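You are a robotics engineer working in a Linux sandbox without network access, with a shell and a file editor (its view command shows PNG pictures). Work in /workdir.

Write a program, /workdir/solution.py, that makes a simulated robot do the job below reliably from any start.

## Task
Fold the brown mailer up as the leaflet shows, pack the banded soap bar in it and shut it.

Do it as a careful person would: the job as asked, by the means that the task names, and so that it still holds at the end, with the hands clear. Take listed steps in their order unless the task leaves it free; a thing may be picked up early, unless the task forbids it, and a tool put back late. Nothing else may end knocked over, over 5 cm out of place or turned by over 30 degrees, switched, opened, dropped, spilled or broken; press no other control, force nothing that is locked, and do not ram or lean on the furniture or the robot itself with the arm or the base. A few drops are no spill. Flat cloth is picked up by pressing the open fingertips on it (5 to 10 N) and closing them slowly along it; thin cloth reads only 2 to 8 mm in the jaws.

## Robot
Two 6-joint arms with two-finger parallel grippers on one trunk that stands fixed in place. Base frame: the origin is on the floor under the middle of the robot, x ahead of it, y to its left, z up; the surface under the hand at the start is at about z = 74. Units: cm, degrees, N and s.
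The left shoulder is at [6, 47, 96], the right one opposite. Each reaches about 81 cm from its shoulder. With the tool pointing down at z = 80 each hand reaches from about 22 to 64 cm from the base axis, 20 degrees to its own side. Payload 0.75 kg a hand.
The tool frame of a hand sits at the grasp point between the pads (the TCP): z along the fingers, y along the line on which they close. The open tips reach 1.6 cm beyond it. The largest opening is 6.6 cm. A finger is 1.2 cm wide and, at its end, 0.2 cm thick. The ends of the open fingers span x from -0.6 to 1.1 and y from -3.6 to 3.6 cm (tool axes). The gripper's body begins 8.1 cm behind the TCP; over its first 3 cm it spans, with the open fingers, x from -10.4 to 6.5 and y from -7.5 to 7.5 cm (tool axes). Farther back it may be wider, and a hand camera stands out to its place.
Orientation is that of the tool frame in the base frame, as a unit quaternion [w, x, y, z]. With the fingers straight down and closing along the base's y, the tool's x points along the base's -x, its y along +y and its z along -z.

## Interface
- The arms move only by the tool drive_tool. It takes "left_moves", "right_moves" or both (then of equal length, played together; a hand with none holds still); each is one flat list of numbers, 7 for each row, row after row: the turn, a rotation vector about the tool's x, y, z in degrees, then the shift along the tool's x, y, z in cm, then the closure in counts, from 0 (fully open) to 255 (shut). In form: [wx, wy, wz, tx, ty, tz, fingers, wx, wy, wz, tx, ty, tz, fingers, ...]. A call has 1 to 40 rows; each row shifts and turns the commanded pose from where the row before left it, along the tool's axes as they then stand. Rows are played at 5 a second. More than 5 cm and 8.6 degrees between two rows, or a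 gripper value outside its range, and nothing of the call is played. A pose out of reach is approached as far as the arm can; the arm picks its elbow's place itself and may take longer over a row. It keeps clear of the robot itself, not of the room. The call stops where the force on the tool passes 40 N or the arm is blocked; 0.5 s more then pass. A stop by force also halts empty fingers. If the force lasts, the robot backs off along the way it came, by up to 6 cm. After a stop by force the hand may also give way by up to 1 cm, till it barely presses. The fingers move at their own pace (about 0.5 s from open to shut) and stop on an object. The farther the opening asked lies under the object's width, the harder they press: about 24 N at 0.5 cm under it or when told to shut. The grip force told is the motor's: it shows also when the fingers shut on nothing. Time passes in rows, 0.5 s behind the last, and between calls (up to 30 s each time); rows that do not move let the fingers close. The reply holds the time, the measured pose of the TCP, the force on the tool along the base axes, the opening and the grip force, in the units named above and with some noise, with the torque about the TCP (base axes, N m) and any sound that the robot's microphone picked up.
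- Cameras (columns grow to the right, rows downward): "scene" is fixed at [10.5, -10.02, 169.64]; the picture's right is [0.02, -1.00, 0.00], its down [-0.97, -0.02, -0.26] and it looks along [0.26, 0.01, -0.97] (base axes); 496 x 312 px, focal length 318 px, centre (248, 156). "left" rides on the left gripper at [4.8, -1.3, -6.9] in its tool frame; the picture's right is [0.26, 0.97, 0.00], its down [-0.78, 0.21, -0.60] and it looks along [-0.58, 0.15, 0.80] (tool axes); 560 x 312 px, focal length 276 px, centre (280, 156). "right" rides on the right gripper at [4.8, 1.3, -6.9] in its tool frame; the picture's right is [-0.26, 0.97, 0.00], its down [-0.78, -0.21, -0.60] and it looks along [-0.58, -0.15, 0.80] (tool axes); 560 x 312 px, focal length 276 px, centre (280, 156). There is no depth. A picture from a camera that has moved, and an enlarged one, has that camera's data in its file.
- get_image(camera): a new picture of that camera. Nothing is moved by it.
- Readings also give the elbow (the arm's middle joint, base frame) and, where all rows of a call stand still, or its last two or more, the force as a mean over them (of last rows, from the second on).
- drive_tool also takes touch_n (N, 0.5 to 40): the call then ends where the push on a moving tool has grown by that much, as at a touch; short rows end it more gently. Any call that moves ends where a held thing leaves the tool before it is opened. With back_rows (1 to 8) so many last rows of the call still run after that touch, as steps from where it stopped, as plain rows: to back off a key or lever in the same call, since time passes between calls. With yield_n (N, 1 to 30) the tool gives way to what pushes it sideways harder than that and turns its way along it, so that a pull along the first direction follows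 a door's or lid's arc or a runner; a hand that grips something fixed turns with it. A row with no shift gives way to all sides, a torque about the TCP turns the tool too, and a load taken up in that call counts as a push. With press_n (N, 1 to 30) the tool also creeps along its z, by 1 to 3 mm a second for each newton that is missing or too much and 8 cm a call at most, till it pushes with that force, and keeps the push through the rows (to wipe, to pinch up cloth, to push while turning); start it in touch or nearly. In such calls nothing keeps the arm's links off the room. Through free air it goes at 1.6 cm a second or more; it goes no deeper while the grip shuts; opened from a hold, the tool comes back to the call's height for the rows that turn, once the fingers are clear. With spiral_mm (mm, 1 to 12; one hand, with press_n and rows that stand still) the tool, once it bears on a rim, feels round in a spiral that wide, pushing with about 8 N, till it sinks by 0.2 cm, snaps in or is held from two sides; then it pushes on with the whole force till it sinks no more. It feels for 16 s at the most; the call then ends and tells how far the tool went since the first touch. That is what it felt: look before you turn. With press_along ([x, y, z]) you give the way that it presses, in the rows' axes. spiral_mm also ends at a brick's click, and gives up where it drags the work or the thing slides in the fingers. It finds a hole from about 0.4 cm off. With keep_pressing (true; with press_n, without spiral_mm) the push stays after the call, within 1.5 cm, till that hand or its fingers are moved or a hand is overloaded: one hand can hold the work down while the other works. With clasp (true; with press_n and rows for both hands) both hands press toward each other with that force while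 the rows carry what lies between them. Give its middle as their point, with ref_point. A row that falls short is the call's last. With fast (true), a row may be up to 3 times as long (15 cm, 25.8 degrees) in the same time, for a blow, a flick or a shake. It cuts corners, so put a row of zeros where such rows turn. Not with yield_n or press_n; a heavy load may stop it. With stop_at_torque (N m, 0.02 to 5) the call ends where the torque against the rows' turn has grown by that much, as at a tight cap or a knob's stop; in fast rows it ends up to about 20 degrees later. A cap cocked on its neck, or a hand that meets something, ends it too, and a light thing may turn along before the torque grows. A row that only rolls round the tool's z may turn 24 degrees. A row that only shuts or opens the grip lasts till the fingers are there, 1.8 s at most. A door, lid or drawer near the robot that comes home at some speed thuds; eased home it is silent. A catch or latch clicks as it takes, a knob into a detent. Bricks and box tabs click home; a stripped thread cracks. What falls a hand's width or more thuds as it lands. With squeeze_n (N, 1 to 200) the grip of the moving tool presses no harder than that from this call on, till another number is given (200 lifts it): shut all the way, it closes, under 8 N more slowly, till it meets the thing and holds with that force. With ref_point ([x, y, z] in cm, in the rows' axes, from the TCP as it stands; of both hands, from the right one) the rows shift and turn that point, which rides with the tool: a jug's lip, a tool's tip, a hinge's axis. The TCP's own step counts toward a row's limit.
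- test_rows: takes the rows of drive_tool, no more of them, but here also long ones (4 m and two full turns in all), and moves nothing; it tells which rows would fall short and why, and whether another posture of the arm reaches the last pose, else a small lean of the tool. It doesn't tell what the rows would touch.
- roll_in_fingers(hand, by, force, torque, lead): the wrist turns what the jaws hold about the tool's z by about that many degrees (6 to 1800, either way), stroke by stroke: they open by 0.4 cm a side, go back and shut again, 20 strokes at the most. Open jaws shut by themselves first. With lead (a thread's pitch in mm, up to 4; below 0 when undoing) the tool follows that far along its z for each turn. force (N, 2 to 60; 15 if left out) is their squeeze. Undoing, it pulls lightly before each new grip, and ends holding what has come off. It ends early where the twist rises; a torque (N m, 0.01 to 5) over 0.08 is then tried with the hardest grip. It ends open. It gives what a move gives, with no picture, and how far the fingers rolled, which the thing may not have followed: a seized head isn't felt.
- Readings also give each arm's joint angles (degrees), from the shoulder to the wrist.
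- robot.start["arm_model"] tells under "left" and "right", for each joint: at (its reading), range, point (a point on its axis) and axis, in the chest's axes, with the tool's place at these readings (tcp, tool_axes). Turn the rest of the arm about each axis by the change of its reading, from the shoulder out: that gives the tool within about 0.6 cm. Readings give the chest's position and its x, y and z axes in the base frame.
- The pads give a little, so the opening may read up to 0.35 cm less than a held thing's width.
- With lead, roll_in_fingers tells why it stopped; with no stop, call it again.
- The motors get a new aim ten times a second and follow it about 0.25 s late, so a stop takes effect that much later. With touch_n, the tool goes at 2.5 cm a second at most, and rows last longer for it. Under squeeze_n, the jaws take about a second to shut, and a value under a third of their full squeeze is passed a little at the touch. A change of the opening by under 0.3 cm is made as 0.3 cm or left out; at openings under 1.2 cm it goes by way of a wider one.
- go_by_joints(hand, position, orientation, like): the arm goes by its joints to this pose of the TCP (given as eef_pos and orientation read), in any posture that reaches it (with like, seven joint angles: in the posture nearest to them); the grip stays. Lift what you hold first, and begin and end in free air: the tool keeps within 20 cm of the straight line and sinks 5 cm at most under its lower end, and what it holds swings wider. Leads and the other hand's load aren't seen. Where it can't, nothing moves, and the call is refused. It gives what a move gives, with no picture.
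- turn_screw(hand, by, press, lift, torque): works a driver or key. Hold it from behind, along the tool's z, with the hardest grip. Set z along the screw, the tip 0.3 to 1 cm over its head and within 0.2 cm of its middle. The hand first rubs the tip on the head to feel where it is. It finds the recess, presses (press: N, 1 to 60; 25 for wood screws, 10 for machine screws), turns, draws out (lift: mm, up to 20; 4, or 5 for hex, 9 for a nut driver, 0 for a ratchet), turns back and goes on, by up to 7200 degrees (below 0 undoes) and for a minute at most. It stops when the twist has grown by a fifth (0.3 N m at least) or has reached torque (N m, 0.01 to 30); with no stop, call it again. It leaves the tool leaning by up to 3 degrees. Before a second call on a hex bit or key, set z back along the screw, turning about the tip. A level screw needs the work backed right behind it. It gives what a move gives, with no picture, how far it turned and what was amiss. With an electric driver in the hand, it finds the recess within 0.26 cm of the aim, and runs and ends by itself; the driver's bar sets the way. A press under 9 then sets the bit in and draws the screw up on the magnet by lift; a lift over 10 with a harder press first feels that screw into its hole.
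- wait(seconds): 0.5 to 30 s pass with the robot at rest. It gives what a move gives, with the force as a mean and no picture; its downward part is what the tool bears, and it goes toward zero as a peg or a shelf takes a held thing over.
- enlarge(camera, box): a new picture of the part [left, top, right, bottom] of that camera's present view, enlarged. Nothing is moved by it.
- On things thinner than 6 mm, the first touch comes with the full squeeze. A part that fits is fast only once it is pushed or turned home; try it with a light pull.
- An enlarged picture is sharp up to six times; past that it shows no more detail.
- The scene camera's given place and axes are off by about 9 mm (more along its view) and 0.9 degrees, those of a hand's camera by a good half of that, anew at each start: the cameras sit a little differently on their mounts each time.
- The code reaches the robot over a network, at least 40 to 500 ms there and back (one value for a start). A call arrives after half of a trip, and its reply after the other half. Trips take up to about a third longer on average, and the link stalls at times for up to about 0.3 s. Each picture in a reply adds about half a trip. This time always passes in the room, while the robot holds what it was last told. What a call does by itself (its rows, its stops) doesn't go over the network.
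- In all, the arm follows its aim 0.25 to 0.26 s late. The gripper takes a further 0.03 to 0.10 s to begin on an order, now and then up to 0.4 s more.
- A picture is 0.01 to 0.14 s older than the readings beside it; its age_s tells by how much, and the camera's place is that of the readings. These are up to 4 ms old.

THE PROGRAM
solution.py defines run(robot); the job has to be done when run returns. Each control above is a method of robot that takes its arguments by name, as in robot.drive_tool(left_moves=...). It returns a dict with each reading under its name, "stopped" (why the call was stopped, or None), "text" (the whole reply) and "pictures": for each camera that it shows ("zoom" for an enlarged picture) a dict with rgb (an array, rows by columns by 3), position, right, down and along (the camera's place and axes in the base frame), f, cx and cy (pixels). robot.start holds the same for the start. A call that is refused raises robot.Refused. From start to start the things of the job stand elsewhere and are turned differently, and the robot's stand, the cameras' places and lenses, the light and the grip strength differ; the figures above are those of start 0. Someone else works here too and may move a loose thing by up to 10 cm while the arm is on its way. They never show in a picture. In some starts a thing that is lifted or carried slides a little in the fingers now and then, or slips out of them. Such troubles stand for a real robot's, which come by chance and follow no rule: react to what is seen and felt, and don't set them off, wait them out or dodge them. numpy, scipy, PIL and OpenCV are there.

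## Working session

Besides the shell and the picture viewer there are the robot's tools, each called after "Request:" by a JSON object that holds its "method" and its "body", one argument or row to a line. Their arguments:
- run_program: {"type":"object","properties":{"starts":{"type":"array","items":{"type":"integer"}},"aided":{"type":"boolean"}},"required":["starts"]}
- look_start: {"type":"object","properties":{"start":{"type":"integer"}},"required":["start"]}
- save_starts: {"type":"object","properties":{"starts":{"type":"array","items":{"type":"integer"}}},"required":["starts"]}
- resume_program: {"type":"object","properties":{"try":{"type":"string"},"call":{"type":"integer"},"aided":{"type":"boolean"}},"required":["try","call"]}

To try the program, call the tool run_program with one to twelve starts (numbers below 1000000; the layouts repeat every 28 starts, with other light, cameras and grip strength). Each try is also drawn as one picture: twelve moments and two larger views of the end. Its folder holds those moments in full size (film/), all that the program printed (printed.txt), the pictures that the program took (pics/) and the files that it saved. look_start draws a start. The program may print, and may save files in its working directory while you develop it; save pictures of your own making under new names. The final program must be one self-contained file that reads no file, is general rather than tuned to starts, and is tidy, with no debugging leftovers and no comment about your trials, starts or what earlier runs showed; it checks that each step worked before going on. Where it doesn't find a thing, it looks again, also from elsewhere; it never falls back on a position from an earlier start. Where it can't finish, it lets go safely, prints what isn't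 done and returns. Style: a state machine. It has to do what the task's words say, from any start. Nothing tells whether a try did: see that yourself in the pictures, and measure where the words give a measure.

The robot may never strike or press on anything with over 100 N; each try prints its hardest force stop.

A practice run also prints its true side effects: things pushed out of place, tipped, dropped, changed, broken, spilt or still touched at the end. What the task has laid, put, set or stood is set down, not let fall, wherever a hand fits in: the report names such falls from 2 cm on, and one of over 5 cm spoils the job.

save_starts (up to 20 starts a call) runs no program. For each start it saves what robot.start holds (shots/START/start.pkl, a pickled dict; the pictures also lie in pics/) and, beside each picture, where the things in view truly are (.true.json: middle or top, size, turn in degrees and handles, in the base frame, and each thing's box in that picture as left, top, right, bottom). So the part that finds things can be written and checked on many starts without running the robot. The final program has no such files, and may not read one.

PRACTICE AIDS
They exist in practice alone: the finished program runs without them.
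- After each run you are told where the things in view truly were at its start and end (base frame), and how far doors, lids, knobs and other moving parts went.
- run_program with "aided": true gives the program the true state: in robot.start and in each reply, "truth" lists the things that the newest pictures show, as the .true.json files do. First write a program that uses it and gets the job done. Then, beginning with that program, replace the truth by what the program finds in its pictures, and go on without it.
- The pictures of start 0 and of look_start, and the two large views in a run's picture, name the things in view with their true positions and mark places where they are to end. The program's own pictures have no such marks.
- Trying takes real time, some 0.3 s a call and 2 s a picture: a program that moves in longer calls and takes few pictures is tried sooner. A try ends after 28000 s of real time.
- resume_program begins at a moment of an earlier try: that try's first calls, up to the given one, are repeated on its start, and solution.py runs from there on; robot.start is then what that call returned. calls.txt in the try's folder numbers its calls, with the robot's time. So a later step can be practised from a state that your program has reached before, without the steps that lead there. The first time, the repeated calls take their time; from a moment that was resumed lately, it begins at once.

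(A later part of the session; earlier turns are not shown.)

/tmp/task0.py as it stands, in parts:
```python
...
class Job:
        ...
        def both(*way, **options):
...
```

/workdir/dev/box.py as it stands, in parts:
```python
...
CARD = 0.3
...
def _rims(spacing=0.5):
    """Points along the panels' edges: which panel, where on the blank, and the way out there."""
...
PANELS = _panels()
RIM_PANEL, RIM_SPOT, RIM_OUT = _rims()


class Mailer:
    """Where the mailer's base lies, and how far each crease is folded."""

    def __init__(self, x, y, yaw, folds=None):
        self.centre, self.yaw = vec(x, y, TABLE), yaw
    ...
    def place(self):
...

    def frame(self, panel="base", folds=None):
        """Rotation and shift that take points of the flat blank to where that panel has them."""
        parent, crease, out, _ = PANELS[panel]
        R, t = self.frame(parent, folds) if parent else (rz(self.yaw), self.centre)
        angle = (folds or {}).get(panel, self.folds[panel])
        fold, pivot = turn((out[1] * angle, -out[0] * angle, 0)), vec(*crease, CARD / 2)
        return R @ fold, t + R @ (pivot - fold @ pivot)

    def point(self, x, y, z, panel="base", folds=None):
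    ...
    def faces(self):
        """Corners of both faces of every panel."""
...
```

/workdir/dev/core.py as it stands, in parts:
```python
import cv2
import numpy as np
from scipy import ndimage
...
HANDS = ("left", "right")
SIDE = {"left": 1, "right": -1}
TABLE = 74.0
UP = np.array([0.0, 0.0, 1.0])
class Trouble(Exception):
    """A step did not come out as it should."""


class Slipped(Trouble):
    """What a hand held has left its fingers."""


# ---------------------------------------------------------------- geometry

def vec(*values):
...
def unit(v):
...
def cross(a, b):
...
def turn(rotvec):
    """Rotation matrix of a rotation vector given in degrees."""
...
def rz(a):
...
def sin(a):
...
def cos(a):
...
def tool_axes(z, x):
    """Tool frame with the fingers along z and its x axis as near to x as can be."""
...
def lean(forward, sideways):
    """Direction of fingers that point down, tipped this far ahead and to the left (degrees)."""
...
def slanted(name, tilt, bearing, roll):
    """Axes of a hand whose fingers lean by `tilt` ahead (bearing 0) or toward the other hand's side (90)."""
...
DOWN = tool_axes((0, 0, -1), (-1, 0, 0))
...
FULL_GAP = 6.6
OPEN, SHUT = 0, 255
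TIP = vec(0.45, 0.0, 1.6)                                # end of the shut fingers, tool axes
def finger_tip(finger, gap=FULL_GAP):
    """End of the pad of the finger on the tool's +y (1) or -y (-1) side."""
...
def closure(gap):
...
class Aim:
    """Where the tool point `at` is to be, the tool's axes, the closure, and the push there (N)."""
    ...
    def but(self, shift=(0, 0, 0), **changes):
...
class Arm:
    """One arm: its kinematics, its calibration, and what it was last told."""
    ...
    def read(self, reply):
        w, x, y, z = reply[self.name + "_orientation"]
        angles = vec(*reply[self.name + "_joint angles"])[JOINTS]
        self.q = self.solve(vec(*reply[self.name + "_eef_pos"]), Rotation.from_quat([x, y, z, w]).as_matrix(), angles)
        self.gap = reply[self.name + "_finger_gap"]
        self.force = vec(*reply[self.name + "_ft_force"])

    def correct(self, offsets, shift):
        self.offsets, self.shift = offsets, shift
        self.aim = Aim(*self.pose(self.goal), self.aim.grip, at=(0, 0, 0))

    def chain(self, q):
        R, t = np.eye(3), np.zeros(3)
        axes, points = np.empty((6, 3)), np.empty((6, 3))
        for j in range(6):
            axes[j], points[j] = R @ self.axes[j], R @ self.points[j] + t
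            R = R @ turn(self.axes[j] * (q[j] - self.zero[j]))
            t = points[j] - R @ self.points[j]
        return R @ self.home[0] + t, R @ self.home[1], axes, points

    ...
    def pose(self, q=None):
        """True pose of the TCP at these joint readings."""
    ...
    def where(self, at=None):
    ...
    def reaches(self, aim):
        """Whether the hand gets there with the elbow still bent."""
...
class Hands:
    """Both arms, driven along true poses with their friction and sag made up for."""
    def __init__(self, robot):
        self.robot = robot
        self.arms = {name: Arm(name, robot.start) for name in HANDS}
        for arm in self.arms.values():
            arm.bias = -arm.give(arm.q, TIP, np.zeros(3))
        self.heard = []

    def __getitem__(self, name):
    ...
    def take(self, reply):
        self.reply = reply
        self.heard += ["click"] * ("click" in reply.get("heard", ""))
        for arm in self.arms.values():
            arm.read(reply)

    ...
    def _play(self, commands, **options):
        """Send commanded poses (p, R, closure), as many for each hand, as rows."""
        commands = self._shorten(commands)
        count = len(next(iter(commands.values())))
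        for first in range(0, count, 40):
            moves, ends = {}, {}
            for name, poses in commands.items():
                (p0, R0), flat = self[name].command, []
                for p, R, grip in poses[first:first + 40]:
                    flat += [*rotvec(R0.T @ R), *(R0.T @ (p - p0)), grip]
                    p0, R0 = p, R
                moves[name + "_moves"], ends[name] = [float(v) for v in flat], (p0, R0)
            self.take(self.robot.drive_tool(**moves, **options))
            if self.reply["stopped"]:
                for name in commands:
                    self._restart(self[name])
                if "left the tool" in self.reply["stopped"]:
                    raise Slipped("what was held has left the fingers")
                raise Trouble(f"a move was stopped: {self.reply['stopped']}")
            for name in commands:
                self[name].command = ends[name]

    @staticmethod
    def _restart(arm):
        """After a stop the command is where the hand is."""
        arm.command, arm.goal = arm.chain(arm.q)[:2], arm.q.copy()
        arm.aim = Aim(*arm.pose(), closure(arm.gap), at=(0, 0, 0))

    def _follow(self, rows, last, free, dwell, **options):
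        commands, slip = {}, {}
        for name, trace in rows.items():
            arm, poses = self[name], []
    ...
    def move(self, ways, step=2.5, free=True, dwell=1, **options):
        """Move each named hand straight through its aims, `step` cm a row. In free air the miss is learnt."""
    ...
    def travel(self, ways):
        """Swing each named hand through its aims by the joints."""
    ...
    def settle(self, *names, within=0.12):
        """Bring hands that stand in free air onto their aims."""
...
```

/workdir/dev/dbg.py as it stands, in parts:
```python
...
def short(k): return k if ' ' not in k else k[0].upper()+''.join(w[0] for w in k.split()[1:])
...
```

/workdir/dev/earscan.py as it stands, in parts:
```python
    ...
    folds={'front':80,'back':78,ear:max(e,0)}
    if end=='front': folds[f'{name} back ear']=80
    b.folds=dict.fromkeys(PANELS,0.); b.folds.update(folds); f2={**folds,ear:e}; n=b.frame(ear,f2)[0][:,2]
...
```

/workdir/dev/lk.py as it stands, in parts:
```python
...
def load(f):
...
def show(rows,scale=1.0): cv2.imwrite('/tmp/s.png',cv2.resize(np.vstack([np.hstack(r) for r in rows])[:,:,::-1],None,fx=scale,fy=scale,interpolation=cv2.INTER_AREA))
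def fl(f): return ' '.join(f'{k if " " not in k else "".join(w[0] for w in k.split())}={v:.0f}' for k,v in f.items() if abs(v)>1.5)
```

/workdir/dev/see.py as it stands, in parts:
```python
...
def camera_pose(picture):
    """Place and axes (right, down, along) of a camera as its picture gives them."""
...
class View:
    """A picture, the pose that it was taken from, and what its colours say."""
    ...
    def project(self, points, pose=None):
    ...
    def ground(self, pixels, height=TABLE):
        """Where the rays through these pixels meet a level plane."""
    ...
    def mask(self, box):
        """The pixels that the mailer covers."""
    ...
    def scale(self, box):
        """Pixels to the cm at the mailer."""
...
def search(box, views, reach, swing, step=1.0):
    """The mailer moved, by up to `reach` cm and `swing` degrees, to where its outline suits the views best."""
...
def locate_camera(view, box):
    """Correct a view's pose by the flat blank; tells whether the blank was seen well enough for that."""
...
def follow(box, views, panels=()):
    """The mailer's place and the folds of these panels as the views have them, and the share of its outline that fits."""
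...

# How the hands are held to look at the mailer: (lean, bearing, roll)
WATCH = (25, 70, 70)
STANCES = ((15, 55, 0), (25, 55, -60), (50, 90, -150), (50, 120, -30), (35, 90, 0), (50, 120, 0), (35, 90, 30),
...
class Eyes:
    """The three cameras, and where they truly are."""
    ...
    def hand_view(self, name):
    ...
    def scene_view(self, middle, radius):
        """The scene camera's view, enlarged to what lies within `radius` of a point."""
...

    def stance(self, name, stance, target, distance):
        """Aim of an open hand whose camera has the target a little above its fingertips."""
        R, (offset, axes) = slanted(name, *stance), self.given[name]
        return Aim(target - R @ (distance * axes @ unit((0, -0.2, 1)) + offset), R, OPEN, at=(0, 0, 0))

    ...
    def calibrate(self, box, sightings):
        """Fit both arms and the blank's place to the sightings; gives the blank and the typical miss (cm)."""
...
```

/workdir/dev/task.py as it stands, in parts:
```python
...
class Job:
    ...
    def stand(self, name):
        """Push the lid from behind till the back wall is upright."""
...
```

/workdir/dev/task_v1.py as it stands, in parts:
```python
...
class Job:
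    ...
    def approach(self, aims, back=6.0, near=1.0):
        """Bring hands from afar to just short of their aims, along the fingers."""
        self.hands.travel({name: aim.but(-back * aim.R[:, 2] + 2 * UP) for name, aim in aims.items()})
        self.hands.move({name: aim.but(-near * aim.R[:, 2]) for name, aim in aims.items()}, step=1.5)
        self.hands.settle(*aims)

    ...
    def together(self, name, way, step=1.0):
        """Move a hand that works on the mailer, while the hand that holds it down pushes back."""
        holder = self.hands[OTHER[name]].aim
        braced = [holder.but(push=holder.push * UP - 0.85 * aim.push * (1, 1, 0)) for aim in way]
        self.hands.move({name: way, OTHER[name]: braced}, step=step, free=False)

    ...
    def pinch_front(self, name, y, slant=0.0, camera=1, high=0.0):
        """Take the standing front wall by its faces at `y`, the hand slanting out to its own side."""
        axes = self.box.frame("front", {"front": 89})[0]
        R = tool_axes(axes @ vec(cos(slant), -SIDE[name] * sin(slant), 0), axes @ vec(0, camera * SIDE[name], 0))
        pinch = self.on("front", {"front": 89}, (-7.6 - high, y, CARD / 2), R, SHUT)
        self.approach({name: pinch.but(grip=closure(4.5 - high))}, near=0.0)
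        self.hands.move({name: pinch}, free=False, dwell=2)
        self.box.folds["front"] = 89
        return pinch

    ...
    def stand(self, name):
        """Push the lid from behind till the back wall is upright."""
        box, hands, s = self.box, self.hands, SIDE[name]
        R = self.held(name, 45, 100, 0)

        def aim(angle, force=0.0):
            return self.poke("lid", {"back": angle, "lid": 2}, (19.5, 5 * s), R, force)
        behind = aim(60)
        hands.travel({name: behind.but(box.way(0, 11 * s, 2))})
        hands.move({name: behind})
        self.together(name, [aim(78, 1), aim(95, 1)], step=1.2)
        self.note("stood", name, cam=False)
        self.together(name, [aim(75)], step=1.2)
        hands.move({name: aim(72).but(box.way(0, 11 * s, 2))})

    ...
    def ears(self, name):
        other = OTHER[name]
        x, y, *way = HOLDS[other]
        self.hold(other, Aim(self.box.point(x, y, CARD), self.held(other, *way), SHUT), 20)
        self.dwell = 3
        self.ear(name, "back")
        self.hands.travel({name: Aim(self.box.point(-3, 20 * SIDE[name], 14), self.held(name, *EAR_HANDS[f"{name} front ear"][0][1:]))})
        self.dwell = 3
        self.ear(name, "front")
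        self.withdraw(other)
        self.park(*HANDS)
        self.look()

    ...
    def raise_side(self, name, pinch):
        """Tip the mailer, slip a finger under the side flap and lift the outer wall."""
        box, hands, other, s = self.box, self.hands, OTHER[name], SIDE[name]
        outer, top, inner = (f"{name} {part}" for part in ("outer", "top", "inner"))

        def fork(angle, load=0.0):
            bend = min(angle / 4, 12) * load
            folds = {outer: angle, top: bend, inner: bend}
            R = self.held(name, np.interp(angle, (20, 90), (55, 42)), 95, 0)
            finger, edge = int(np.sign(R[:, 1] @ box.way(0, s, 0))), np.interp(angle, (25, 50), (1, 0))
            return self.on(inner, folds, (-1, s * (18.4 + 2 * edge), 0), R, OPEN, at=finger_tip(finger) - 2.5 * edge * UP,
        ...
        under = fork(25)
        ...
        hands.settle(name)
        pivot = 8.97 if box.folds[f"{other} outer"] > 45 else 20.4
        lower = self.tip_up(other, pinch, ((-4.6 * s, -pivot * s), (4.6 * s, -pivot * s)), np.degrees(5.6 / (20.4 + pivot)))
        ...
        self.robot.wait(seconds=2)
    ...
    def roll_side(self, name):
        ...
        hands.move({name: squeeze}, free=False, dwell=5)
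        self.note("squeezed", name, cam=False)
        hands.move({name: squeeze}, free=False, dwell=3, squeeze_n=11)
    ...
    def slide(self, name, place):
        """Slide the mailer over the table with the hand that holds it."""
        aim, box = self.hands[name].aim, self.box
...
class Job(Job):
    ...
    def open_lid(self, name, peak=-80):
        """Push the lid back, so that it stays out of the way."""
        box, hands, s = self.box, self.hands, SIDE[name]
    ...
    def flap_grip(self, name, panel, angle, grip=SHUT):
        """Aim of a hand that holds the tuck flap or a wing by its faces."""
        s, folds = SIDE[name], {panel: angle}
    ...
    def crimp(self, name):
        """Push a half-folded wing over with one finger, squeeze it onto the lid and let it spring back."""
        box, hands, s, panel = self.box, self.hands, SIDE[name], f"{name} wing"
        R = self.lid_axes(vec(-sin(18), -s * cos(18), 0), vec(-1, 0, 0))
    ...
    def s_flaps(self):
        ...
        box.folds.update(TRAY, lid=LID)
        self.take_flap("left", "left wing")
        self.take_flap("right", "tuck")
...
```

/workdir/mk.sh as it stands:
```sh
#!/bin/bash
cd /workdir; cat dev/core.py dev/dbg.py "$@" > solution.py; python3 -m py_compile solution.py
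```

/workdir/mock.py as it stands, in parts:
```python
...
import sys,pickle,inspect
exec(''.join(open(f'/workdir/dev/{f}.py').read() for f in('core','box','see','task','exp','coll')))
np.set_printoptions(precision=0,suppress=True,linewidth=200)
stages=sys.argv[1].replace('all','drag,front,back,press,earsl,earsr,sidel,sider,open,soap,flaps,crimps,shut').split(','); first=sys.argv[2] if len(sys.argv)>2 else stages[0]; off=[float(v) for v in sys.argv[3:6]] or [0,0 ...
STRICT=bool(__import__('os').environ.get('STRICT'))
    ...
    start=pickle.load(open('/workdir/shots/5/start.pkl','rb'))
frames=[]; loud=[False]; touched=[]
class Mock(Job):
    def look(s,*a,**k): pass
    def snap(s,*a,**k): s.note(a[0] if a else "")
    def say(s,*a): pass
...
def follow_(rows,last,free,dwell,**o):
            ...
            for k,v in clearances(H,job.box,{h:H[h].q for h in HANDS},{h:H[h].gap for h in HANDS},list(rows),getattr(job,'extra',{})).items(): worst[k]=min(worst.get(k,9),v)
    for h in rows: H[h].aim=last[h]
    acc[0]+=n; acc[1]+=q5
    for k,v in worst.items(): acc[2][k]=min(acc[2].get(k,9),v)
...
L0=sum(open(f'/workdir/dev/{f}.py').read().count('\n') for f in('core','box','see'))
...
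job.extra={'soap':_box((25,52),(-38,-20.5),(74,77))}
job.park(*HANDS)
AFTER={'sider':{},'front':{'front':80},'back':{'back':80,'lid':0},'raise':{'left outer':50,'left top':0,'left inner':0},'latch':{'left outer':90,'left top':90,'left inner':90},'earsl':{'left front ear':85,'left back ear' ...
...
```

```bash
cd /workdir && python3 - <<'E'
s=open('dev/core.py').read()
s=s.replace('''class Slipped(Trouble):
    """What a hand held has left its fingers."""


''','')
s=s.replace('''            if self.reply["stopped"]:
                for name in commands:
                    self._restart(self[name])
                if "left the tool" in self.reply["stopped"]:
                    raise Slipped("what was held has left the fingers")
                raise Trouble(f"a move was stopped: {self.reply['stopped']}")
''','''            if self.reply["stopped"] or "out of reach" in self.reply["text"]:
                for name in commands:
                    self._restart(self[name])
                raise Trouble(self.reply["stopped"] or "a pose was out of reach")
''')
s=s.replace('''        arm.aim = Aim(*arm.pose(), closure(arm.gap), at=(0, 0, 0))
''','''        arm.aim = Aim(*arm.pose(), arm.aim.grip, at=(0, 0, 0))

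    def agree(self):
        """Make the robot's commanded poses the ones kept here, after a move that fell short."""
        for name, arm in self.arms.items():
            p, R = arm.command
            x, y, z, w = Rotation.from_matrix(R).as_quat()
            self.take(self.robot.go_by_joints(hand=name, position=[float(v) for v in p], orientation=[float(v) for v in (w, x, y, z)]))
''')
open('dev/core.py','w').write(s)

s=open('dev/see.py').read()
s=s.replace("WATCH = (25, 70, 70)","WATCH = (10, 70, 70)")
s=s.replace('''# How the hands are held to look''','''def likeliest(box, views, choices):
    """Of these sets of folds, the one with which the mailer covers the most card and the least bare ground."""
    def merit(folds):
        trial = Mailer(*box.place, {**box.folds, **folds})
        covered = sum(view.evidence[view.mask(trial) > 0].sum() / view.scale(box) ** 2 for view in views)
        return covered - 0.02 * sum(abs(angle - box.folds[panel]) for panel, angle in folds.items())
    return max(choices, key=merit)


def possible_folds(part):
    """The ways in which a panel, or a whole side wall, may stand."""
    if part in HANDS:
        loose = [(outer, curl / 2, curl / 2) for outer in range(0, 75, 10) for curl in range(0, 130, 30)]
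        return [side_folds(part, *angles) for angles in [*loose, LOCKED]]
    low, high = {"lid": (-65, 95), "tuck": (0, 130)}.get(part, (-25, 115) if " " in part else (0, 110))
    return [{part: float(angle)} for angle in range(low, high + 1, 5)]


def track(box, views, parts=(), reach=12, swing=24):
    """Find the mailer again, these parts newly folded; gives it and the share of its outline that fits."""
    for step in (1.0, 0.5):
        box = search(box, views, reach, swing, step)
        for part in parts:
            box.folds.update(likeliest(box, views, possible_folds(part)))
        free = [panel for panel, angle in box.folds.items() if abs(angle) > 2 and not box.locked(panel)]
        box, fit = follow(box, views, free)
        reach, swing = 1.0, 2.0
    return box, fit


def find_soap(views):
    """Middle and heading of the green soap bar, its width across the jaws and its height; None if it is not in sight."""
    blobs = []
    for view in views:
        count, labels, stats, _ = cv2.connectedComponentsWithStats(cv2.morphologyEx(view.green.astype(np.uint8), cv2.MORPH_OPEN, np.ones((2, 2))))
        rows, columns = np.nonzero((labels > 0) & (stats[labels, cv2.CC_STAT_AREA] > 12))
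        pixels = np.column_stack([columns, rows]).astype(float)
        spots = view.ground(pixels, TABLE + 2.5)
        near = (np.abs(spots[:, :2] - (38, -12)) < (26, 36)).all(1)
        if near.sum() > 40:
            near &= np.linalg.norm(spots - np.median(spots[near], axis=0), axis=1) < 11
            blobs.append((view, pixels[near], spots[near]))
    if not blobs:
        return None
    ways = np.array([(cos(a), sin(a)) for a in range(0, 360, 15)]).T
    cube = np.array([(x, y, z) for x in (-0.5, 0.5) for y in (-0.5, 0.5) for z in (0, 1)])
    spots = max((spots for *_, spots in blobs), key=len)
    (x, y), (first, second), heading = cv2.minAreaRect(spots[:, :2].astype(np.float32))

    def misses(place, size):
        corners = cube * size @ rz(place[2]).T + (*place[:2], TABLE)
        return np.concatenate([((view.project(corners) @ ways).max(0) - (pixels @ ways).max(0)) * np.linalg.norm(corners[0] - view.pose[0]) / view.f
                               for view, pixels, _ in blobs])
    fits = [(least_squares(misses, (x, y, heading + 90 * (second > first)), args=(size,), loss="soft_l1", f_scale=0.15), size)
            for size in (SOAP, SOAP[[0, 2, 1]], SOAP[[1, 2, 0]])]
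    fit, size = min(fits, key=lambda pair: pair[0].cost)
    return Soap(vec(*fit.x[:2], TABLE), (fit.x[2] + 90) % 180 - 90, *size[1:], np.median(np.abs(fit.fun)))


def soap_inside(box, views):
    """Whether the soap bar is seen lying in the tray."""
    spots = np.concatenate([view.ground(np.argwhere(view.green)[:, ::-1] + 0.5, TABLE + CARD + SOAP[2]) for view in views])
    spots = np.abs((spots - box.centre) @ rz(box.yaw))
    near, within = (spots[:, :2] < (16, 20)).all(1).sum(), (spots[:, :2] < (5.0, 8.0)).all(1).sum()
    return within > max(80, 0.9 * near)


# How the hands are held to look''')
s=s.replace('''def find_soap(views):
    """Middle and heading of the green soap bar, its width across the jaws and its height; None if it is not in sight."""''','''SOAP = vec(10.5, 5.1, 3.0)
Soap = namedtuple("Soap", "centre yaw width height miss")


def find_soap(views):
    """Fit the soap bar, lying on any of its faces, to the green in the views; None if there is none."""''')
s=s.replace('''    def stance(self''','''    def views(self, box):
        return [*map(self.hand_view, HANDS), self.scene_view(box.point(3, 0, 4), 24)]

    def stance(self''')
open('dev/see.py','w').write(s)

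s=open('dev/core.py').read()
s=s.replace("import cv2\n","from collections import namedtuple\n\nimport cv2\n",1)
open('dev/core.py','w').write(s)

s=open('dev/box.py').read()
s=s.replace('''RIM_PANEL, RIM_SPOT, RIM_OUT = _rims()
''','''RIM_PANEL, RIM_SPOT, RIM_OUT = _rims()
LOCKED = (90.0, 81.0, 99.0)     # outer wall, top and inner wall of a side whose tab is in its slot


def side_folds(side, outer, top, inner):
    return {f"{side} outer": outer, f"{side} top": top, f"{side} inner": inner}
''')
s=s.replace('''    def frame(self, panel="base"''','''    def locked(self, panel):
        """Whether this is a part of a side wall whose tab is in its slot."""
        side, _, part = panel.partition(" ")
        return side in HANDS and part != "wing" and side_folds(side, *LOCKED).items() <= self.folds.items()

    def frame(self, panel="base"''')
open('dev/box.py','w').write(s)
E
cat > /tmp/t3.py <<'E'
exec(open('/workdir/dev/lk.py').read()); rows=[]
prev=None
for n,parts,exp in ((4,[],{}),(11,['front'],{'front':76}),(16,['back','lid'],{'back':78}),(20,['back','lid','left back ear','right back ear'],{'back':81}),(24,['left front ear','left back ear','front'],{'left front ear':80,'left back ear':80}),(28,['right front ear','right back ear','front'],{'right front ear':80,'right back ear':80})):
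  for e in (exp,{}):
    d=load(f'/workdir/runs/078_start1/look_{n:03d}.pkl'); b=Mailer(*d['true'][0],d['true'][1]); t=time.time()
    r,fit=track(Mailer(*(d['expected'][0]+([4,-5,9] if not e else 0)),{**(prev or {}),**e}),d['V'],parts); print(n,fl(r.folds),r.place-b.place,round(fit,2),round(time.time()-t,1))
  prev=r.folds
  so=find_soap(d['V'][:1]); print('   ',so, soap_inside(r,d['V']))
for i in range(14):
    s=pickle.load(open(f'/workdir/shots/{i}/start.pkl','rb')); c=s['pictures']['scene']; so=find_soap([View(c,camera_pose(c))]); print(i,so and (so.centre,round(so.yaw),so.width,so.height,round(so.miss,2)),end='; ')
E
python3 /tmp/t3.py | sed 's/np.float64//g;s/array//g'
```

```text
4  [ 0.1  -0.03 -0.96] 0.99 0.7
4  [ 0.1  -0.03 -0.96] 0.99 0.7
    Soap(centre=([ 37.96, -28.36,  74.  ]), yaw=(-38.17686955018962), width=(5.1), height=(3.0), miss=(0.34217965378671805)) False
11 front=76 [ 0.18 -0.05 -0.34] 0.98 0.9
11 front=76 [ 0.18 -0.05 -0.34] 0.98 0.9
    Soap(centre=([ 37.88, -28.22,  74.  ]), yaw=(-36.24805361860635), width=(5.1), height=(3.0), miss=(0.36170903548372524)) False
16 front=76 back=77 lid=5 [ 0.   -0.13 -0.34] 0.9 1.3
16 front=76 back=77 lid=5 [ 0.   -0.13 -0.34] 0.9 1.4
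    Soap(centre=([ 38.06, -28.47,  74.  ]), yaw=(-35.92307431345944), width=(5.1), height=(3.0), miss=(0.3097963036902476)) False
20 front=74 back=90 lid=4 lbe=-21 rbe=-19 [ 0.08 -0.08 -0.74] 0.86 1.9
20 front=74 back=90 lid=4 lbe=-21 rbe=-19 [ 0.08 -0.08 -0.74] 0.86 1.9
    Soap(centre=([ 38.09, -28.66,  74.  ]), yaw=(-38.23873988042817), width=(5.1), height=(3.0), miss=(0.4007218824429096)) False
24 front=68 back=79 lid=4 lfe=86 lbe=82 rbe=-20 [ 0.06 -0.09 -0.63] 0.88 1.7
24 front=68 back=79 lid=4 lfe=46 lbe=82 rbe=-20 [ 0.06 -0.09 -0.63] 0.88 1.7
    Soap(centre=([ 38.01, -28.37,  74.  ]), yaw=(-37.72150252374166), width=(5.1), height=(3.0), miss=(0.3762477573479939)) False
28 front=68 back=83 lid=4 lfe=47 lbe=83 rfe=86 rbe=89 [ 0.11 -0.11 -0.16] 0.88 1.7
28 front=68 back=83 lid=4 lfe=47 lbe=83 rfe=62 rbe=89 [ 0.11 -0.11 -0.16] 0.87 1.8
    Soap(centre=([ 38.12, -28.63,  74.  ]), yaw=(-36.94325193974831), width=(5.1), height=(3.0), miss=(0.38005926436928567)) False
0 (([ 33.49, -27.87,  74.  ]), 24, (3.0), (5.1), (0.33)); 1 (([ 37.85, -27.26,  74.  ]), -25, (3.0), (5.1), (0.29)); 2 (([ 44.35, -29.11,  74.  ]), -9, (3.0), (10.5), (0.64)); 3 (([ 30.67, -25.2 ,  74.  ]), -3, (3.0), (10.5), (0.56)); 4 (([ 48.85, -24.4 ,  74.  ]), -2, (5.1), (3.0), (0.39)); 5 (([ 47.28, -27.88,  74.  ]), 15, (3.0), (5.1), (0.47)); 6 (([ 37.56, -32.95,  74.  ]), 14, (3.0), (5.1), (0.41)); 7 (([ 34.43, -31.53,  74.  ]), -4, (3.0), (5.1), (0.46)); 8 (([ 27.79, -28.19,  74.  ]), 4, (3.0), (5.1), (0.28)); 9 (([ 41.47, -25.18,  74.  ]), 13, (3.0), (5.1), (0.3)); 10 (([ 29.53, -21.82,  74.  ]), -70, (3.0), (10.5), (0.96)); 11 (([ 39.35, -30.89,  74.  ]), 29, (3.0), (5.1), (0.32)); 12 (([ 36.22, -29.32,  74.  ]), 5, (3.0), (5.1), (0.39)); 13 (([ 32.94, -25.82,  74.  ]), 9, (3.0), (5.1), (0.46)); 
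```

```bash
cd /workdir && cat > /tmp/t4.py <<'E'
exec(open('/workdir/dev/lk.py').read()); A=[];B=[]
for i in range(14):
    s=pickle.load(open(f'/workdir/shots/{i}/start.pkl','rb')); c=s['pictures']['right']; v=View(c,camera_pose(c))
    if v.green.sum()<500: continue
    r,cc=np.median(np.argwhere(v.green),0).astype(int); r=np.clip(r,70,242); cc=np.clip(cc,80,480)
    im=c['rgb'].copy(); m=im.copy(); m[v.green]=(255,0,255); sl=np.s_[r-70:r+70,cc-80:cc+80]; A.append(im[sl]); B.append(m[sl])
print(len(A)); show([A[:6],B[:6]],1.6)
E
python3 /tmp/t4.py
```

```text
9
```

View /tmp/s.png

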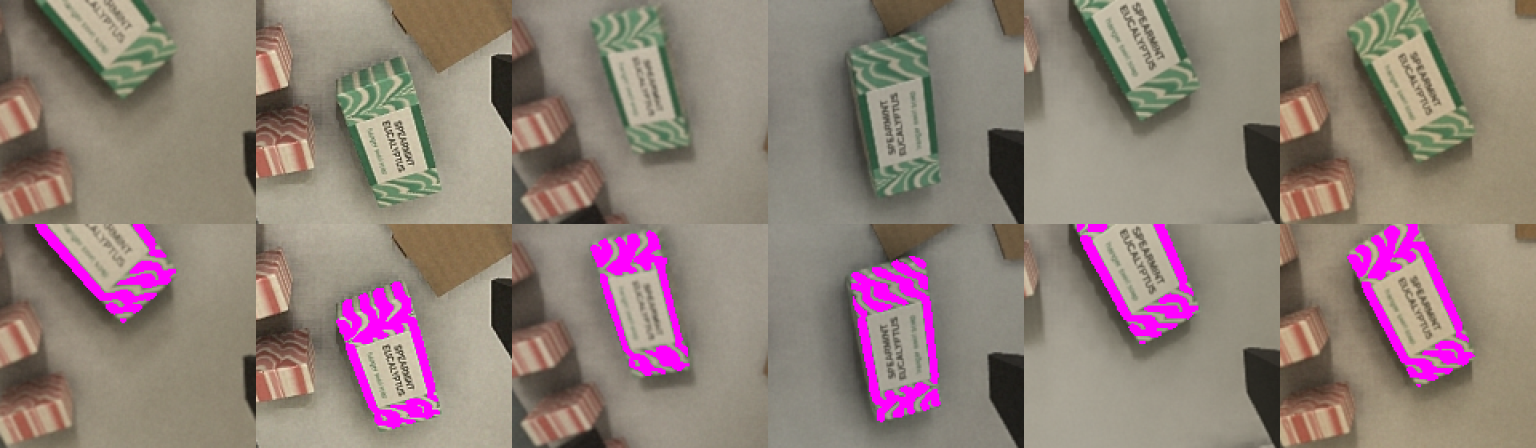

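```bash
cd /workdir && python3 - <<'E'
s=open('dev/see.py').read()
s=s.replace("pixels = np.column_stack([columns, rows]).astype(float)","pixels = np.column_stack([columns, rows]) + 0.5")
s=s.replace('''        return np.concatenate([((view.project(corners) @ ways).max(0) - (pixels @ ways).max(0)) * np.linalg.norm(corners[0] - view.pose[0]) / view.f
                               for view, pixels, _ in blobs])''','''        beyond = [((view.project(corners) @ ways).max(0) - (pixels @ ways).max(0) - 1) * np.linalg.norm(corners[0] - view.pose[0]) / view.f
                  for view, pixels, _ in blobs]
        return np.concatenate(beyond) - 0.2''')
s=s.replace("key=lambda pair: pair[0].cost)","key=lambda pair: pair[0].cost * pair[1][2])")
open('dev/see.py','w').write(s)
E
cat > dev/task.py <<'E'


# ---------------------------------------------------------------- handling the mailer

OTHER = {"left": "right", "right": "left"}


class Work:
    """Hands, eyes and mailer, and the moves that all steps share."""

    def __init__(self, robot):
        self.robot, self.hands = robot, Hands(robot)
        self.eyes, self.box = Eyes(robot, self.hands), None
        self.views, self.loose = [], False

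    def on(self, panel, folds, spot, R, grip=None, **more):
        """Aim at a spot of the blank, with these creases folded so far."""
        return Aim(self.box.point(*spot, panel, folds), R, grip, **more)

    def held(self, name, tilt, bearing, roll):
        """Axes of a hand whose fingers lean by `tilt` toward the lid (bearing 0) or the mailer's far side (90)."""
        return rz(self.box.yaw) @ slanted(name, tilt, bearing, roll)

    def poke(self, panel, folds, spot, R, force=0.0, gap=0.0, finger=0, face=1):
        """Aim that puts a fingertip on the outside (face 1) or inside (-1) of a panel."""
        inward = face * self.box.frame(panel, folds)[0][:, 2]
        corner = np.clip(4 * R.T @ inward, -1, 1) * (0.6, 0.2, 0)
        return self.on(panel, folds, (*spot, CARD * (face < 0)), R, closure(gap), at=finger_tip(finger, gap) + corner, push=force * inward)

    def park(self, stance=WATCH):
        self.hands.travel({name: self.eyes.stance(name, stance, vec(35, 7 * s, TABLE), 35.5) for name, s in SIDE.items()})

    def look(self, *parts):
        """Take the hands away and find the mailer again, these parts newly folded."""
        for stance, reach, swing in ((WATCH, 12, 24), ((15, 40, 40), 16, 60), ((5, 90, 90), 16, 180)):
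            self.park(stance)
            self.views = self.eyes.views(self.box)
            box, fit = track(self.box, self.views, parts, reach, swing)
            self.seen(box, fit, parts)  #DEV
            if fit > 0.65:
                self.box, self.loose = box, True
                return
        raise Lost("the mailer is not seen standing on the table")

    def confirm(self):
        """Before the first touch after a look: is the mailer still where it was seen?"""
        if self.loose:
            box, fit = track(self.box, self.eyes.views(self.box), reach=11, swing=12)
            self.say("   confirm", box.place - self.box.place, round(fit, 2))  #DEV
            if fit > 0.5 and (np.abs(box.place - self.box.place) > (1.0, 1.0, 4.0)).any():
                raise Trouble("the mailer has been moved")
            self.loose = False

    def approach(self, aims, back=6.0, near=1.0):
        """Bring hands from afar to just short of their aims, along the fingers."""
        self.hands.travel({name: aim.but(-back * aim.R[:, 2] + 2 * UP) for name, aim in aims.items()})
        self.hands.move({name: aim.but(-near * aim.R[:, 2]) for name, aim in aims.items()}, step=1.5)
        self.hands.settle(*aims)
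        self.confirm()

    def withdraw(self, *names, back=6.0, up=2.0):
        ways = {}
        for name in names:
            aim = self.hands[name].aim.but(push=(0, 0, 0))
            ways[name] = [aim.but(-0.6 * aim.R[:, 2]), aim.but(-back * aim.R[:, 2] + up * UP)]
        self.hands.move(ways, step=1.5)

    def let_go(self, name, gap=3.0, back=5.0):
        aim = self.hands[name].aim.but(push=(0, 0, 0))
        self.hands.move({name: [aim, aim.but(grip=closure(gap))]}, free=False, dwell=2)
        self.withdraw(name, back=back)

    def hold(self, name, aim, force=20.0):
        """Hold the mailer down with shut fingertips."""
        self.approach({name: aim})
        self.hands.move({name: [aim, aim.but(push=(0, 0, -force))]}, step=0.5, free=False)

    def hold_floor(self, name, x, y, R):
        self.hold(name, Aim(self.box.point(x, y, CARD), R, SHUT))

    def together(self, name, way, step=1.0):
        """Move a hand that works on the mailer, while the hand that holds it down pushes back."""
        holder = self.hands[OTHER[name]].aim
        braced = [holder.but(push=holder.push * UP - 0.85 * aim.push * (1, 1, 0)) for aim in way]
        self.hands.move({name: way, OTHER[name]: braced}, step=step, free=False)

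    def shut_on_card(self, name, aim):
        self.hands.move({name: aim}, step=0.8, free=False, dwell=3)
        if not 0.05 < self.hands[name].gap < 0.6:
            raise Trouble(f"the {name} hand did not get hold of the card")

    def pinch_front(self, name, y, slant=0.0, camera=1):
        """Take the standing front wall by its faces at `y`, the hand slanting out to its own side."""
        box, upright = self.box, {"front": 89}
        axes = box.frame("front", upright)[0]
        R = tool_axes(axes @ vec(cos(slant), -SIDE[name] * sin(slant), 0), axes @ vec(0, camera * SIDE[name], 0))
        pinch = self.on("front", upright, (-7.6, y, CARD / 2), R, SHUT)
        self.approach({name: pinch.but(box.way(-3.5 * cos(box.folds["front"]), 0, 0), grip=closure(4.5))}, near=0.0)
        self.shut_on_card(name, pinch)
        return pinch

    def tip_up(self, name, pinch, pivots, angle):
        """Tip the mailer about two of its corners; gives the way back."""
        first, second = (self.box.point(*corner, 0) for corner in pivots)
        swings = [turn(unit(second - first) * a) for a in np.linspace(0, angle, 4)]
        way = [pinch.but(point=first + S @ (pinch.point - first), R=S @ pinch.R) for S in swings]
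        self.hands.move({name: way}, step=0.6, free=False)
        return way[::-1]

    def drag(self, place):
        """Press a fingertip of each hand on the flat blank and draw it to a place."""
        box, hands = self.box, self.hands
        halfway = vec(*place[:2], box.yaw + 0.3 * (place[2] - box.yaw))
        spots, axes = {}, {}
        for name, s in SIDE.items():
            spots[name] = min(((x, 10.5 * s, CARD) for x in (-3.5, 0, 3.5, 7.5)), key=lambda spot: abs(box.point(*spot)[0] - 35))
            leans = [slanted(name, tilt, 80, 0) for tilt in (12, 22, 32, 42)]
            beyond = box.point(*spots[name]) + (1.5, -1.5 * s, 2)
            axes[name] = next((R for R in leans if hands[name].reaches(Aim(beyond, R))), leans[-1])

        def aims(where, force=0.0):
            return {name: Aim(Mailer(*where).point(*spots[name]), axes[name], SHUT, push=-force * UP) for name in HANDS}
        self.approach(aims(box.place))
        hands.move(aims(box.place), step=0.5, free=False)
        way = [aims(where, 9) for where in [*np.linspace(box.place, halfway, 4), *np.linspace(halfway, place, 4)[1:]]]
        hands.move({name: [both[name] for both in way] for name in HANDS}, step=0.6, free=False, dwell=2)
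        lead = dict.fromkeys(HANDS, np.zeros(3))
        for _ in range(4):
            short = {name: (aim.point - hands[name].where()) * (1, 1, 0) for name, aim in way[-1].items()}
            if max(map(np.linalg.norm, short.values())) < 0.3:
                break
            lead = {name: lead[name] + short[name] for name in HANDS}
            hands.move({name: aim.but(lead[name]) for name, aim in way[-1].items()}, step=0.6, free=False, dwell=2)
        hands.move(way[-1], free=False)
        self.box = Mailer(*place, box.folds)
        self.withdraw(*HANDS)

    def slide(self, name, place):
        """Slide the mailer over the table with the hand that holds it."""
        aim, box = self.hands[name].aim, self.box
        way = []
        for x, y, yaw in np.linspace(box.place, place, 5):
            R = rz(yaw - box.yaw)
            way.append(aim.but(point=vec(x, y, TABLE) + R @ (aim.point - box.centre), R=R @ aim.R, push=(0, 0, 0)))
        self.hands.move({name: way}, step=0.8, free=False)
        self.box = Mailer(*place, box.folds)

    def bring_to(self, place):
        """Move the mailer to where both hands can work on it, unless it is there."""
        for slack in (1.0, 1.0, 1.5, 2.0):
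            if (np.abs(self.box.place - place) < slack * vec(1.3, 1.6, 4.0)).all():
                return
            if self.box.folds["front"] < 45:
                self.drag(place)
            else:
                name = "left" if self.box.centre[1] > -5 else "right"
                self.pinch_front(name, 3.0 * SIDE[name], 26, -1)
                self.slide(name, place)
                self.let_go(name, back=8)
            self.look("front", "back")
        raise Trouble("the mailer does not stay where it is put")

    def back_off(self):
        """After a step that went wrong: open both hands and draw them out along their fingers."""
        for name in HANDS:
            try:
                self.hands[name].rest()
                self.hands.move({name: self.hands[name].aim.but(grip=OPEN)}, free=False, dwell=3, squeeze_n=200)
                if self.hands[name].where(TIP)[2] < TABLE + 21:
                    self.withdraw(name, back=7, up=3)
            except Trouble as trouble:
                print(f"while backing off: {trouble}")
        self.park()
        self.hands.agree()


# ---------------------------------------------------------------- the steps

# Where the mailer lies (x, y, heading) while the walls go up, for the right side wall, and for packing
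FOLDING, TURNED, PACKING = vec(35.5, 1.0, 10.0), vec(35.5, 2.5, -12.0), vec(32.3, -2.0, 0.0)
# How the hand is held while it turns an ear: (ear's angle, lean, bearing, roll)
EAR_HANDS = {
    "left back ear": ((-20, 42, 105, -120), (20, 42, 92, -135), (90, 46, 90, -180), (138, 50, 88, -192)),
    "right back ear": ((-20, 46, 80, 60), (90, 46, 75, 60), (140, 48, 70, 62)),
    "left front ear": ((-20, 14, 100, -180), (138, 18, 100, -180)),
    "right front ear": ((-20, 14, 50, -80), (90, 15, 75, -90), (140, 20, 95, -90)),
}
# Where and how the other hand holds the floor down meanwhile: (x, y, lean, bearing, roll)
EAR_HOLDS = {"left": (-0.8, 3.6, 15, 75, -180), "right": (-1.0, -2.5, 20, 52, -90)}


def spring_back(peak):
    """The angle that a crease keeps after it was folded so far."""
    return 0.62 * peak - 5.5 * np.sign(peak)


class Job(Work):
    """The leaflet's steps. Card springs back, so each crease is folded well past where it is to stay."""

    def survey(self):
        """Find the flat blank, and learn from it where the hands and cameras truly are."""
        eyes, hands = self.eyes, self.hands
        aside = {name: Aim((32, 2 + 30 * s, 94), DOWN, OPEN) for name, s in SIDE.items()}

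        def blank(views):
            return follow(search(Mailer(35, -4, 0), views, 21, 180, 1.5), views)
        hands.travel(aside)
        box, fit = blank([eyes.scene_view(vec(38, -5, TABLE), 32)])
        if fit < 0.7:
            self.park()
            box, fit = blank([eyes.hand_view("left")])
            hands.travel(aside)
        sightings = {}
        for name in HANDS:
            sightings[name] = eyes.sightings(name, box)
            hands.travel({name: aside[name]})
            view = eyes.scene_view(box.point(5, 0, 0), 23)
            again, fit = blank([view])
            self.say("   survey", box.place, again.place, round(fit, 2), len(sightings[name]))  #DEV
            if len(sightings[name]) < 7:
                raise Trouble("the flat blank was not seen well enough")
            if fit > 0.7 and np.linalg.norm(again.centre - box.centre) > 0.8:
                raise Trouble("the blank has been moved")
        box, miss = eyes.calibrate(box, sightings)
        self.say("   calibrated", box.place, round(miss, 2), *(hands[name].offsets for name in HANDS))  #DEV
        if miss > 0.3:
            raise Trouble("the views of the blank do not agree")
        if locate_camera(view, box):
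            eyes.scene.pose = view.pose
        self.box = box
        self.anchor()  #DEV

    # -- front and back walls

    def pad(self, along, camera):
        """Axes of an open hand whose outer pad faces the front wall's edge, and which finger that is."""
        out = self.box.way(-1, 0, 0)
        edge = cross(out, UP) * camera
        R = turn(4 * cross(UP, out)) @ tool_axes(-UP * cos(along) - edge * sin(along), edge)
        return R, int(np.sign(R[:, 1] @ out))

    def pry_front(self, top):
        """Seat a pad on the table against the front wall's edge, and lift the edge by friction."""
        box, hands = self.box, self.hands
        R, finger = self.pad(0, -1)

        def aim(angle, off=0.0, force=0.0, up=0.0):
            axes = box.frame("front", {"front": angle})[0]
            return self.on("front", {"front": angle}, (-10.6 - off, -2.3, 0), R, closure(5.0), at=finger_tip(finger, 5.0),
                           push=force * axes[:, 0] + up * axes[:, 2])
        if np.linalg.norm(hands["right"].where() - aim(0).point) > 6:
            self.approach({"right": aim(0, 0.5)})
        else:
            hands.move({"right": aim(0, 0.5).but(0.8 * UP)}, step=1.0)
            hands.settle("right")
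        seat = [aim(0, 0.5), aim(0, 0.5, 0, -7), aim(0, 0, 0, -7), aim(0, 0, 4, -7), aim(0, 0, 8, -7), aim(0, 0, 8, -16)]
        self.together("right", seat, step=0.4)
        self.together("right", [aim(0, 0, 8)] + [aim(a, 0, 8, 3) for a in np.linspace(2, top, 6)], step=0.6)
        self.note("pried", "right")  #DEV
        self.together("right", [aim(top, 0, 4), aim(top), aim(top, 1.5)])

    def sweep_front(self, begin):
        """Push the lifted front wall over, with a pad behind its edge, and let it spring back."""
        box, hands = self.box, self.hands
        (R, finger), overlap = self.pad(15, -1), 1.1

        def aim(angle, off=0.0, load=0.0):
            gap, axes = np.interp(angle, (30, 100), (5.0, 2.5)), box.frame("front", {"front": angle})[0]
            result = self.on("front", {"front": angle}, (-10.6 + (angle > 90) * overlap, -4.5, 0), R, closure(gap), at=finger_tip(finger, gap))
            result.point += box.way(-off, 0, 0) - (angle <= 90) * overlap * UP
            result.point[2] = max(result.point[2], TABLE + 0.35)
            result.push = load * (5 * axes[:, 2] + np.interp(angle, (20, 50), (6.0, 1.5)) * axes[:, 0])
            return result
        clear = aim(begin, 1.5)
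        if np.linalg.norm(hands["right"].where() - clear.point) > 8:
            hands.travel({"right": clear.but((overlap + 3) * UP)})
        hands.move({"right": [clear.but((overlap + 1) * UP), clear]}, step=1.5)
        self.together("right", [aim(begin), aim(begin + 1, 0, 1)] + [aim(a, 0, 1) for a in np.linspace(begin + 8, 143, 9)], step=1.5)
        self.robot.wait(seconds=3)
        self.note("swept", "right")  #DEV
        self.together("right", [aim(a) for a in np.linspace(138, 76, 5)] + [aim(76, 1.5), aim(76, 1.5).but((overlap + 2) * UP)], step=2.5)
        box.folds["front"] = 76

    def raise_front(self):
        R, begin = self.box.axes(lean(-20, -28), (-0.5, -0.87, 0)), self.box.folds["front"]
        if begin < 12:
            self.hold_floor("left", -0.3, -2.0, R)
            self.pry_front(20)
            self.pry_front(50)
            self.withdraw("left", back=2.0, up=1.0)
        self.hold_floor("left", 3.4, -1.0, R)
        self.sweep_front(max(begin, 22))
        self.withdraw(*HANDS)

    def hold_right_flap(self):
        self.hold_floor("right", -2, -13.9, self.held("right", 35, 90, 0))

    def raise_back(self):
        """Tip the blank by its front wall, slip a finger under the lid and lift the back wall with it."""
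        box, hands = self.box, self.hands

        def fork(angle, load=0.0):
            folds = {"back": min(angle, 140), "lid": min(angle / 3, 10) * load + max(angle - 140, 0)}
            R = rz(np.interp(angle, (27, 100), (10, -20))) @ self.held("left", 54, 90, 18)
            edge = np.interp(angle, (50, 90), (1, 0))
            return self.on("tuck", folds, (22.7, 5 + 2.3 * edge, 0), R, OPEN, at=finger_tip(1) + vec(0.7 * (1 - edge), 0, -2.5 * edge),
                           push=load * 1.6 * box.frame("lid", folds)[0][:, 2])
        flat, begin = box.folds["back"] < 10, max(box.folds["back"] - 4, 6.5)
        under = fork(begin)
        hands.travel({"left": under.but(box.way(0, 4.5, 5))})
        hands.move({"left": under.but(box.way(0, 4.5, 0))})
        hands.settle("left")
        if flat:
            lower = self.tip_up("right", self.pinch_front("right", 6.0), ((4.6, -20.4), (24.5, -7.0)), 10)
            hands.move({"left": under}, step=1.5)
            hands.move({"right": lower}, step=0.8, free=False)
            self.let_go("right")
            self.hold_floor("right", -1.0, 1.0, box.axes(lean(5, 12), (0, -1, 0)))
            self.together("left", [fork(a, 1) for a in np.linspace(8, 62, 6)], step=1.5)
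            self.together("left", [fork(a) for a in np.linspace(55, 26, 4)], step=2.5)
            self.withdraw("right", back=7)
            self.note("half", "left")  #DEV
        self.hold_right_flap()
        if not flat:
            hands.move({"left": under}, step=1.5)
        self.together("left", [fork(a, 1) for a in np.linspace(32 if flat else begin + 6, 80, 5)], step=1.5)
        self.together("left", [fork(a, 1) for a in np.linspace(90, 143, 6)], step=1.5)
        self.robot.wait(seconds=3)
        self.note("143", "left")  #DEV
        self.together("left", [fork(a) for a in np.linspace(135, 70, 6)], step=2.5)
        box.folds.update(back=77, lid=4)
        self.withdraw(*HANDS)

    def crease_back(self):
        """Lay the back wall over and press it down, so that it stays upright."""
        box, hands = self.box, self.hands
        self.hold_right_flap()
        R = self.held("left", 16, 110, 0)

        def aim(angle, x, force=0.0, bend=2.0):
            return self.poke("back" if x < 10.65 else "lid", {"back": angle, "lid": bend}, (x, 1.5), R, force)
        behind = aim(min(box.folds["back"] - 14, 62), 21.5)
        hands.travel({"left": [behind.but(box.way(0, 14, 5)), behind.but(4 * UP)]})
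        hands.move({"left": behind})
        over = [aim(a, 21.5, 1.5, 6) for a in np.linspace(80, 136, 6)]
        self.together("left", over + [aim(138, 17, 2, 6), aim(139, 13, 3, 4), aim(140, 9.5, 5)], step=1.5)
        press = aim(153, 9.5, 14)
        self.together("left", [press.but(push=press.push * (0.6, 0.6, 1.1))], step=0.5)
        self.robot.wait(seconds=10)
        self.note("pressed", "left")  #DEV
        way = [aim(140, 9.5), aim(136, 13), aim(132, 17), aim(128, 21.5)] + [aim(a, 21.5) for a in np.linspace(115, 75, 4)]
        self.together("left", way, step=2.5)
        hands.move({"left": way[-1].but(box.way(1, 0, 6))})
        box.folds.update({"back": 88, "left back ear": -20, "right back ear": -20})
        self.withdraw("right")

    # -- ears and side walls

    def fold_ear(self, name, panel):
        table = np.array(EAR_HANDS[panel], float)
        spot = (7.4 if "back" in panel else -7.4, 12.1 * SIDE[name])

        def aim(angle, force=0.0):
            R = self.held(name, *(np.interp(angle, table[:, 0], table[:, i]) for i in (1, 2, 3)))
            return self.poke(panel, {panel: angle}, spot, R, force)
        begin = min(self.box.folds[panel], 0)
        self.approach({name: aim(begin - 19)}, near=0.0)
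        self.together(name, [aim(a, 1.8) for a in np.linspace(begin, 142, 12)], step=0.8)
        self.robot.wait(seconds=3)
        self.note(panel, name)  #DEV
        self.together(name, [aim(a) for a in np.linspace(128, 60, 5)], step=1.5)
        self.box.folds[panel] = 82
        self.withdraw(name)

    def fold_ears(self, name):
        box, other = self.box, OTHER[name]
        x, y, *stance = EAR_HOLDS[other]
        self.hold_floor(other, x, y, self.held(other, *stance))
        back, front = f"{name} back ear", f"{name} front ear"
        if box.folds[back] < EAR_IN:
            self.fold_ear(name, back)
        if box.folds[front] < EAR_IN:
            self.hands.travel({name: Aim(box.point(-3, 20 * SIDE[name], 14), self.held(name, *EAR_HANDS[front][0][1:]))})
            self.fold_ear(name, front)
        self.withdraw(other)

    def right_back_wall(self, name):
        """Push the lid from behind till the back wall is upright."""
        box, hands, s = self.box, self.hands, SIDE[name]
        R = self.held(name, 45, 100, 0)

        def aim(angle, force=0.0):
            return self.poke("lid", {"back": angle, "lid": 2}, (19.5, 5 * s), R, force)
        hands.travel({name: aim(60).but(box.way(0, 11 * s, 2))})
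        hands.move({name: aim(60)})
        self.together(name, [aim(78, 1), aim(97, 1)], step=1.2)
        self.together(name, [aim(75)], step=1.2)
        hands.move({name: aim(72).but(box.way(0, 11 * s, 2))})
        box.folds["back"] = 88

    def raise_side(self, name, pinch):
        """Tip the mailer, slip a finger under the side flap and lift the outer wall."""
        box, hands, other, s = self.box, self.hands, OTHER[name], SIDE[name]

        def fork(angle, load=0.0):
            bend = min(angle / 4, 12) * load
            folds, R = side_folds(name, angle, bend, bend), self.held(name, np.interp(angle, (20, 90), (55, 42)), 95, 0)
            finger, edge = int(np.sign(R[:, 1] @ box.way(0, s, 0))), np.interp(angle, (25, 50), (1, 0))
            return self.on(f"{name} inner", folds, (-1, s * (18.4 + 2 * edge), 0), R, OPEN, at=finger_tip(finger) - 2.5 * edge * UP,
                           push=load * 1.8 * box.frame(f"{name} inner", folds)[0][:, 2])
        under = fork(25)
        hands.travel({name: under.but(box.way(0, 3.5 * s, 6))})
        hands.move({name: under.but(box.way(0, 3.5 * s, 0))})
        hands.settle(name)
        pivot = 8.97 if box.folds[f"{other} outer"] > 45 else 20.4
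        lower = self.tip_up(other, pinch, ((-4.6 * s, -pivot * s), (4.6 * s, -pivot * s)), np.degrees(5.6 / (20.4 + pivot)))
        hands.move({name: under}, step=1.5)
        hands.move({other: lower + [pinch.but(push=(0, 0, -20))]}, step=0.8, free=False)
        self.together(name, [fork(a, 1) for a in np.linspace(25, 93, 7)], step=1.2)
        self.robot.wait(seconds=2)
        self.note("raised", name)  #DEV
        self.together(name, [fork(a) for a in np.linspace(85, 42, 4)], step=2.5)
        box.folds.update(side_folds(name, 50, 5, 3))
        self.withdraw(name, back=4, up=0)

    def roll_side(self, name):
        """Push the inner wall over the ears with one finger, till the open jaws stand astride the whole wall."""
        box, hands, s = self.box, self.hands, SIDE[name]

        def aim(angle, curl, tilt, force=0.0):
            R = box.axes(lean(8, -s * tilt), (1, 0, 0))
            finger = -int(np.sign(R[:, 1] @ box.way(0, s, 0)))
            return self.poke(f"{name} inner", side_folds(name, angle, curl / 2, curl / 2), (-1.1, 19.2 * s), R, force, FULL_GAP, finger)
        behind = aim(48, 0, 20).but(box.way(0, 4.0 * s, 0))
        hands.travel({name: behind.but(box.way(0, 2 * s, 6))})
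        hands.move({name: behind})
        self.together(name, [aim(50, 0, 20, 1), aim(70, 10, 20, 1.5), aim(88, 20, 18, 2), aim(96, 35, 14, 3)], step=1.0)
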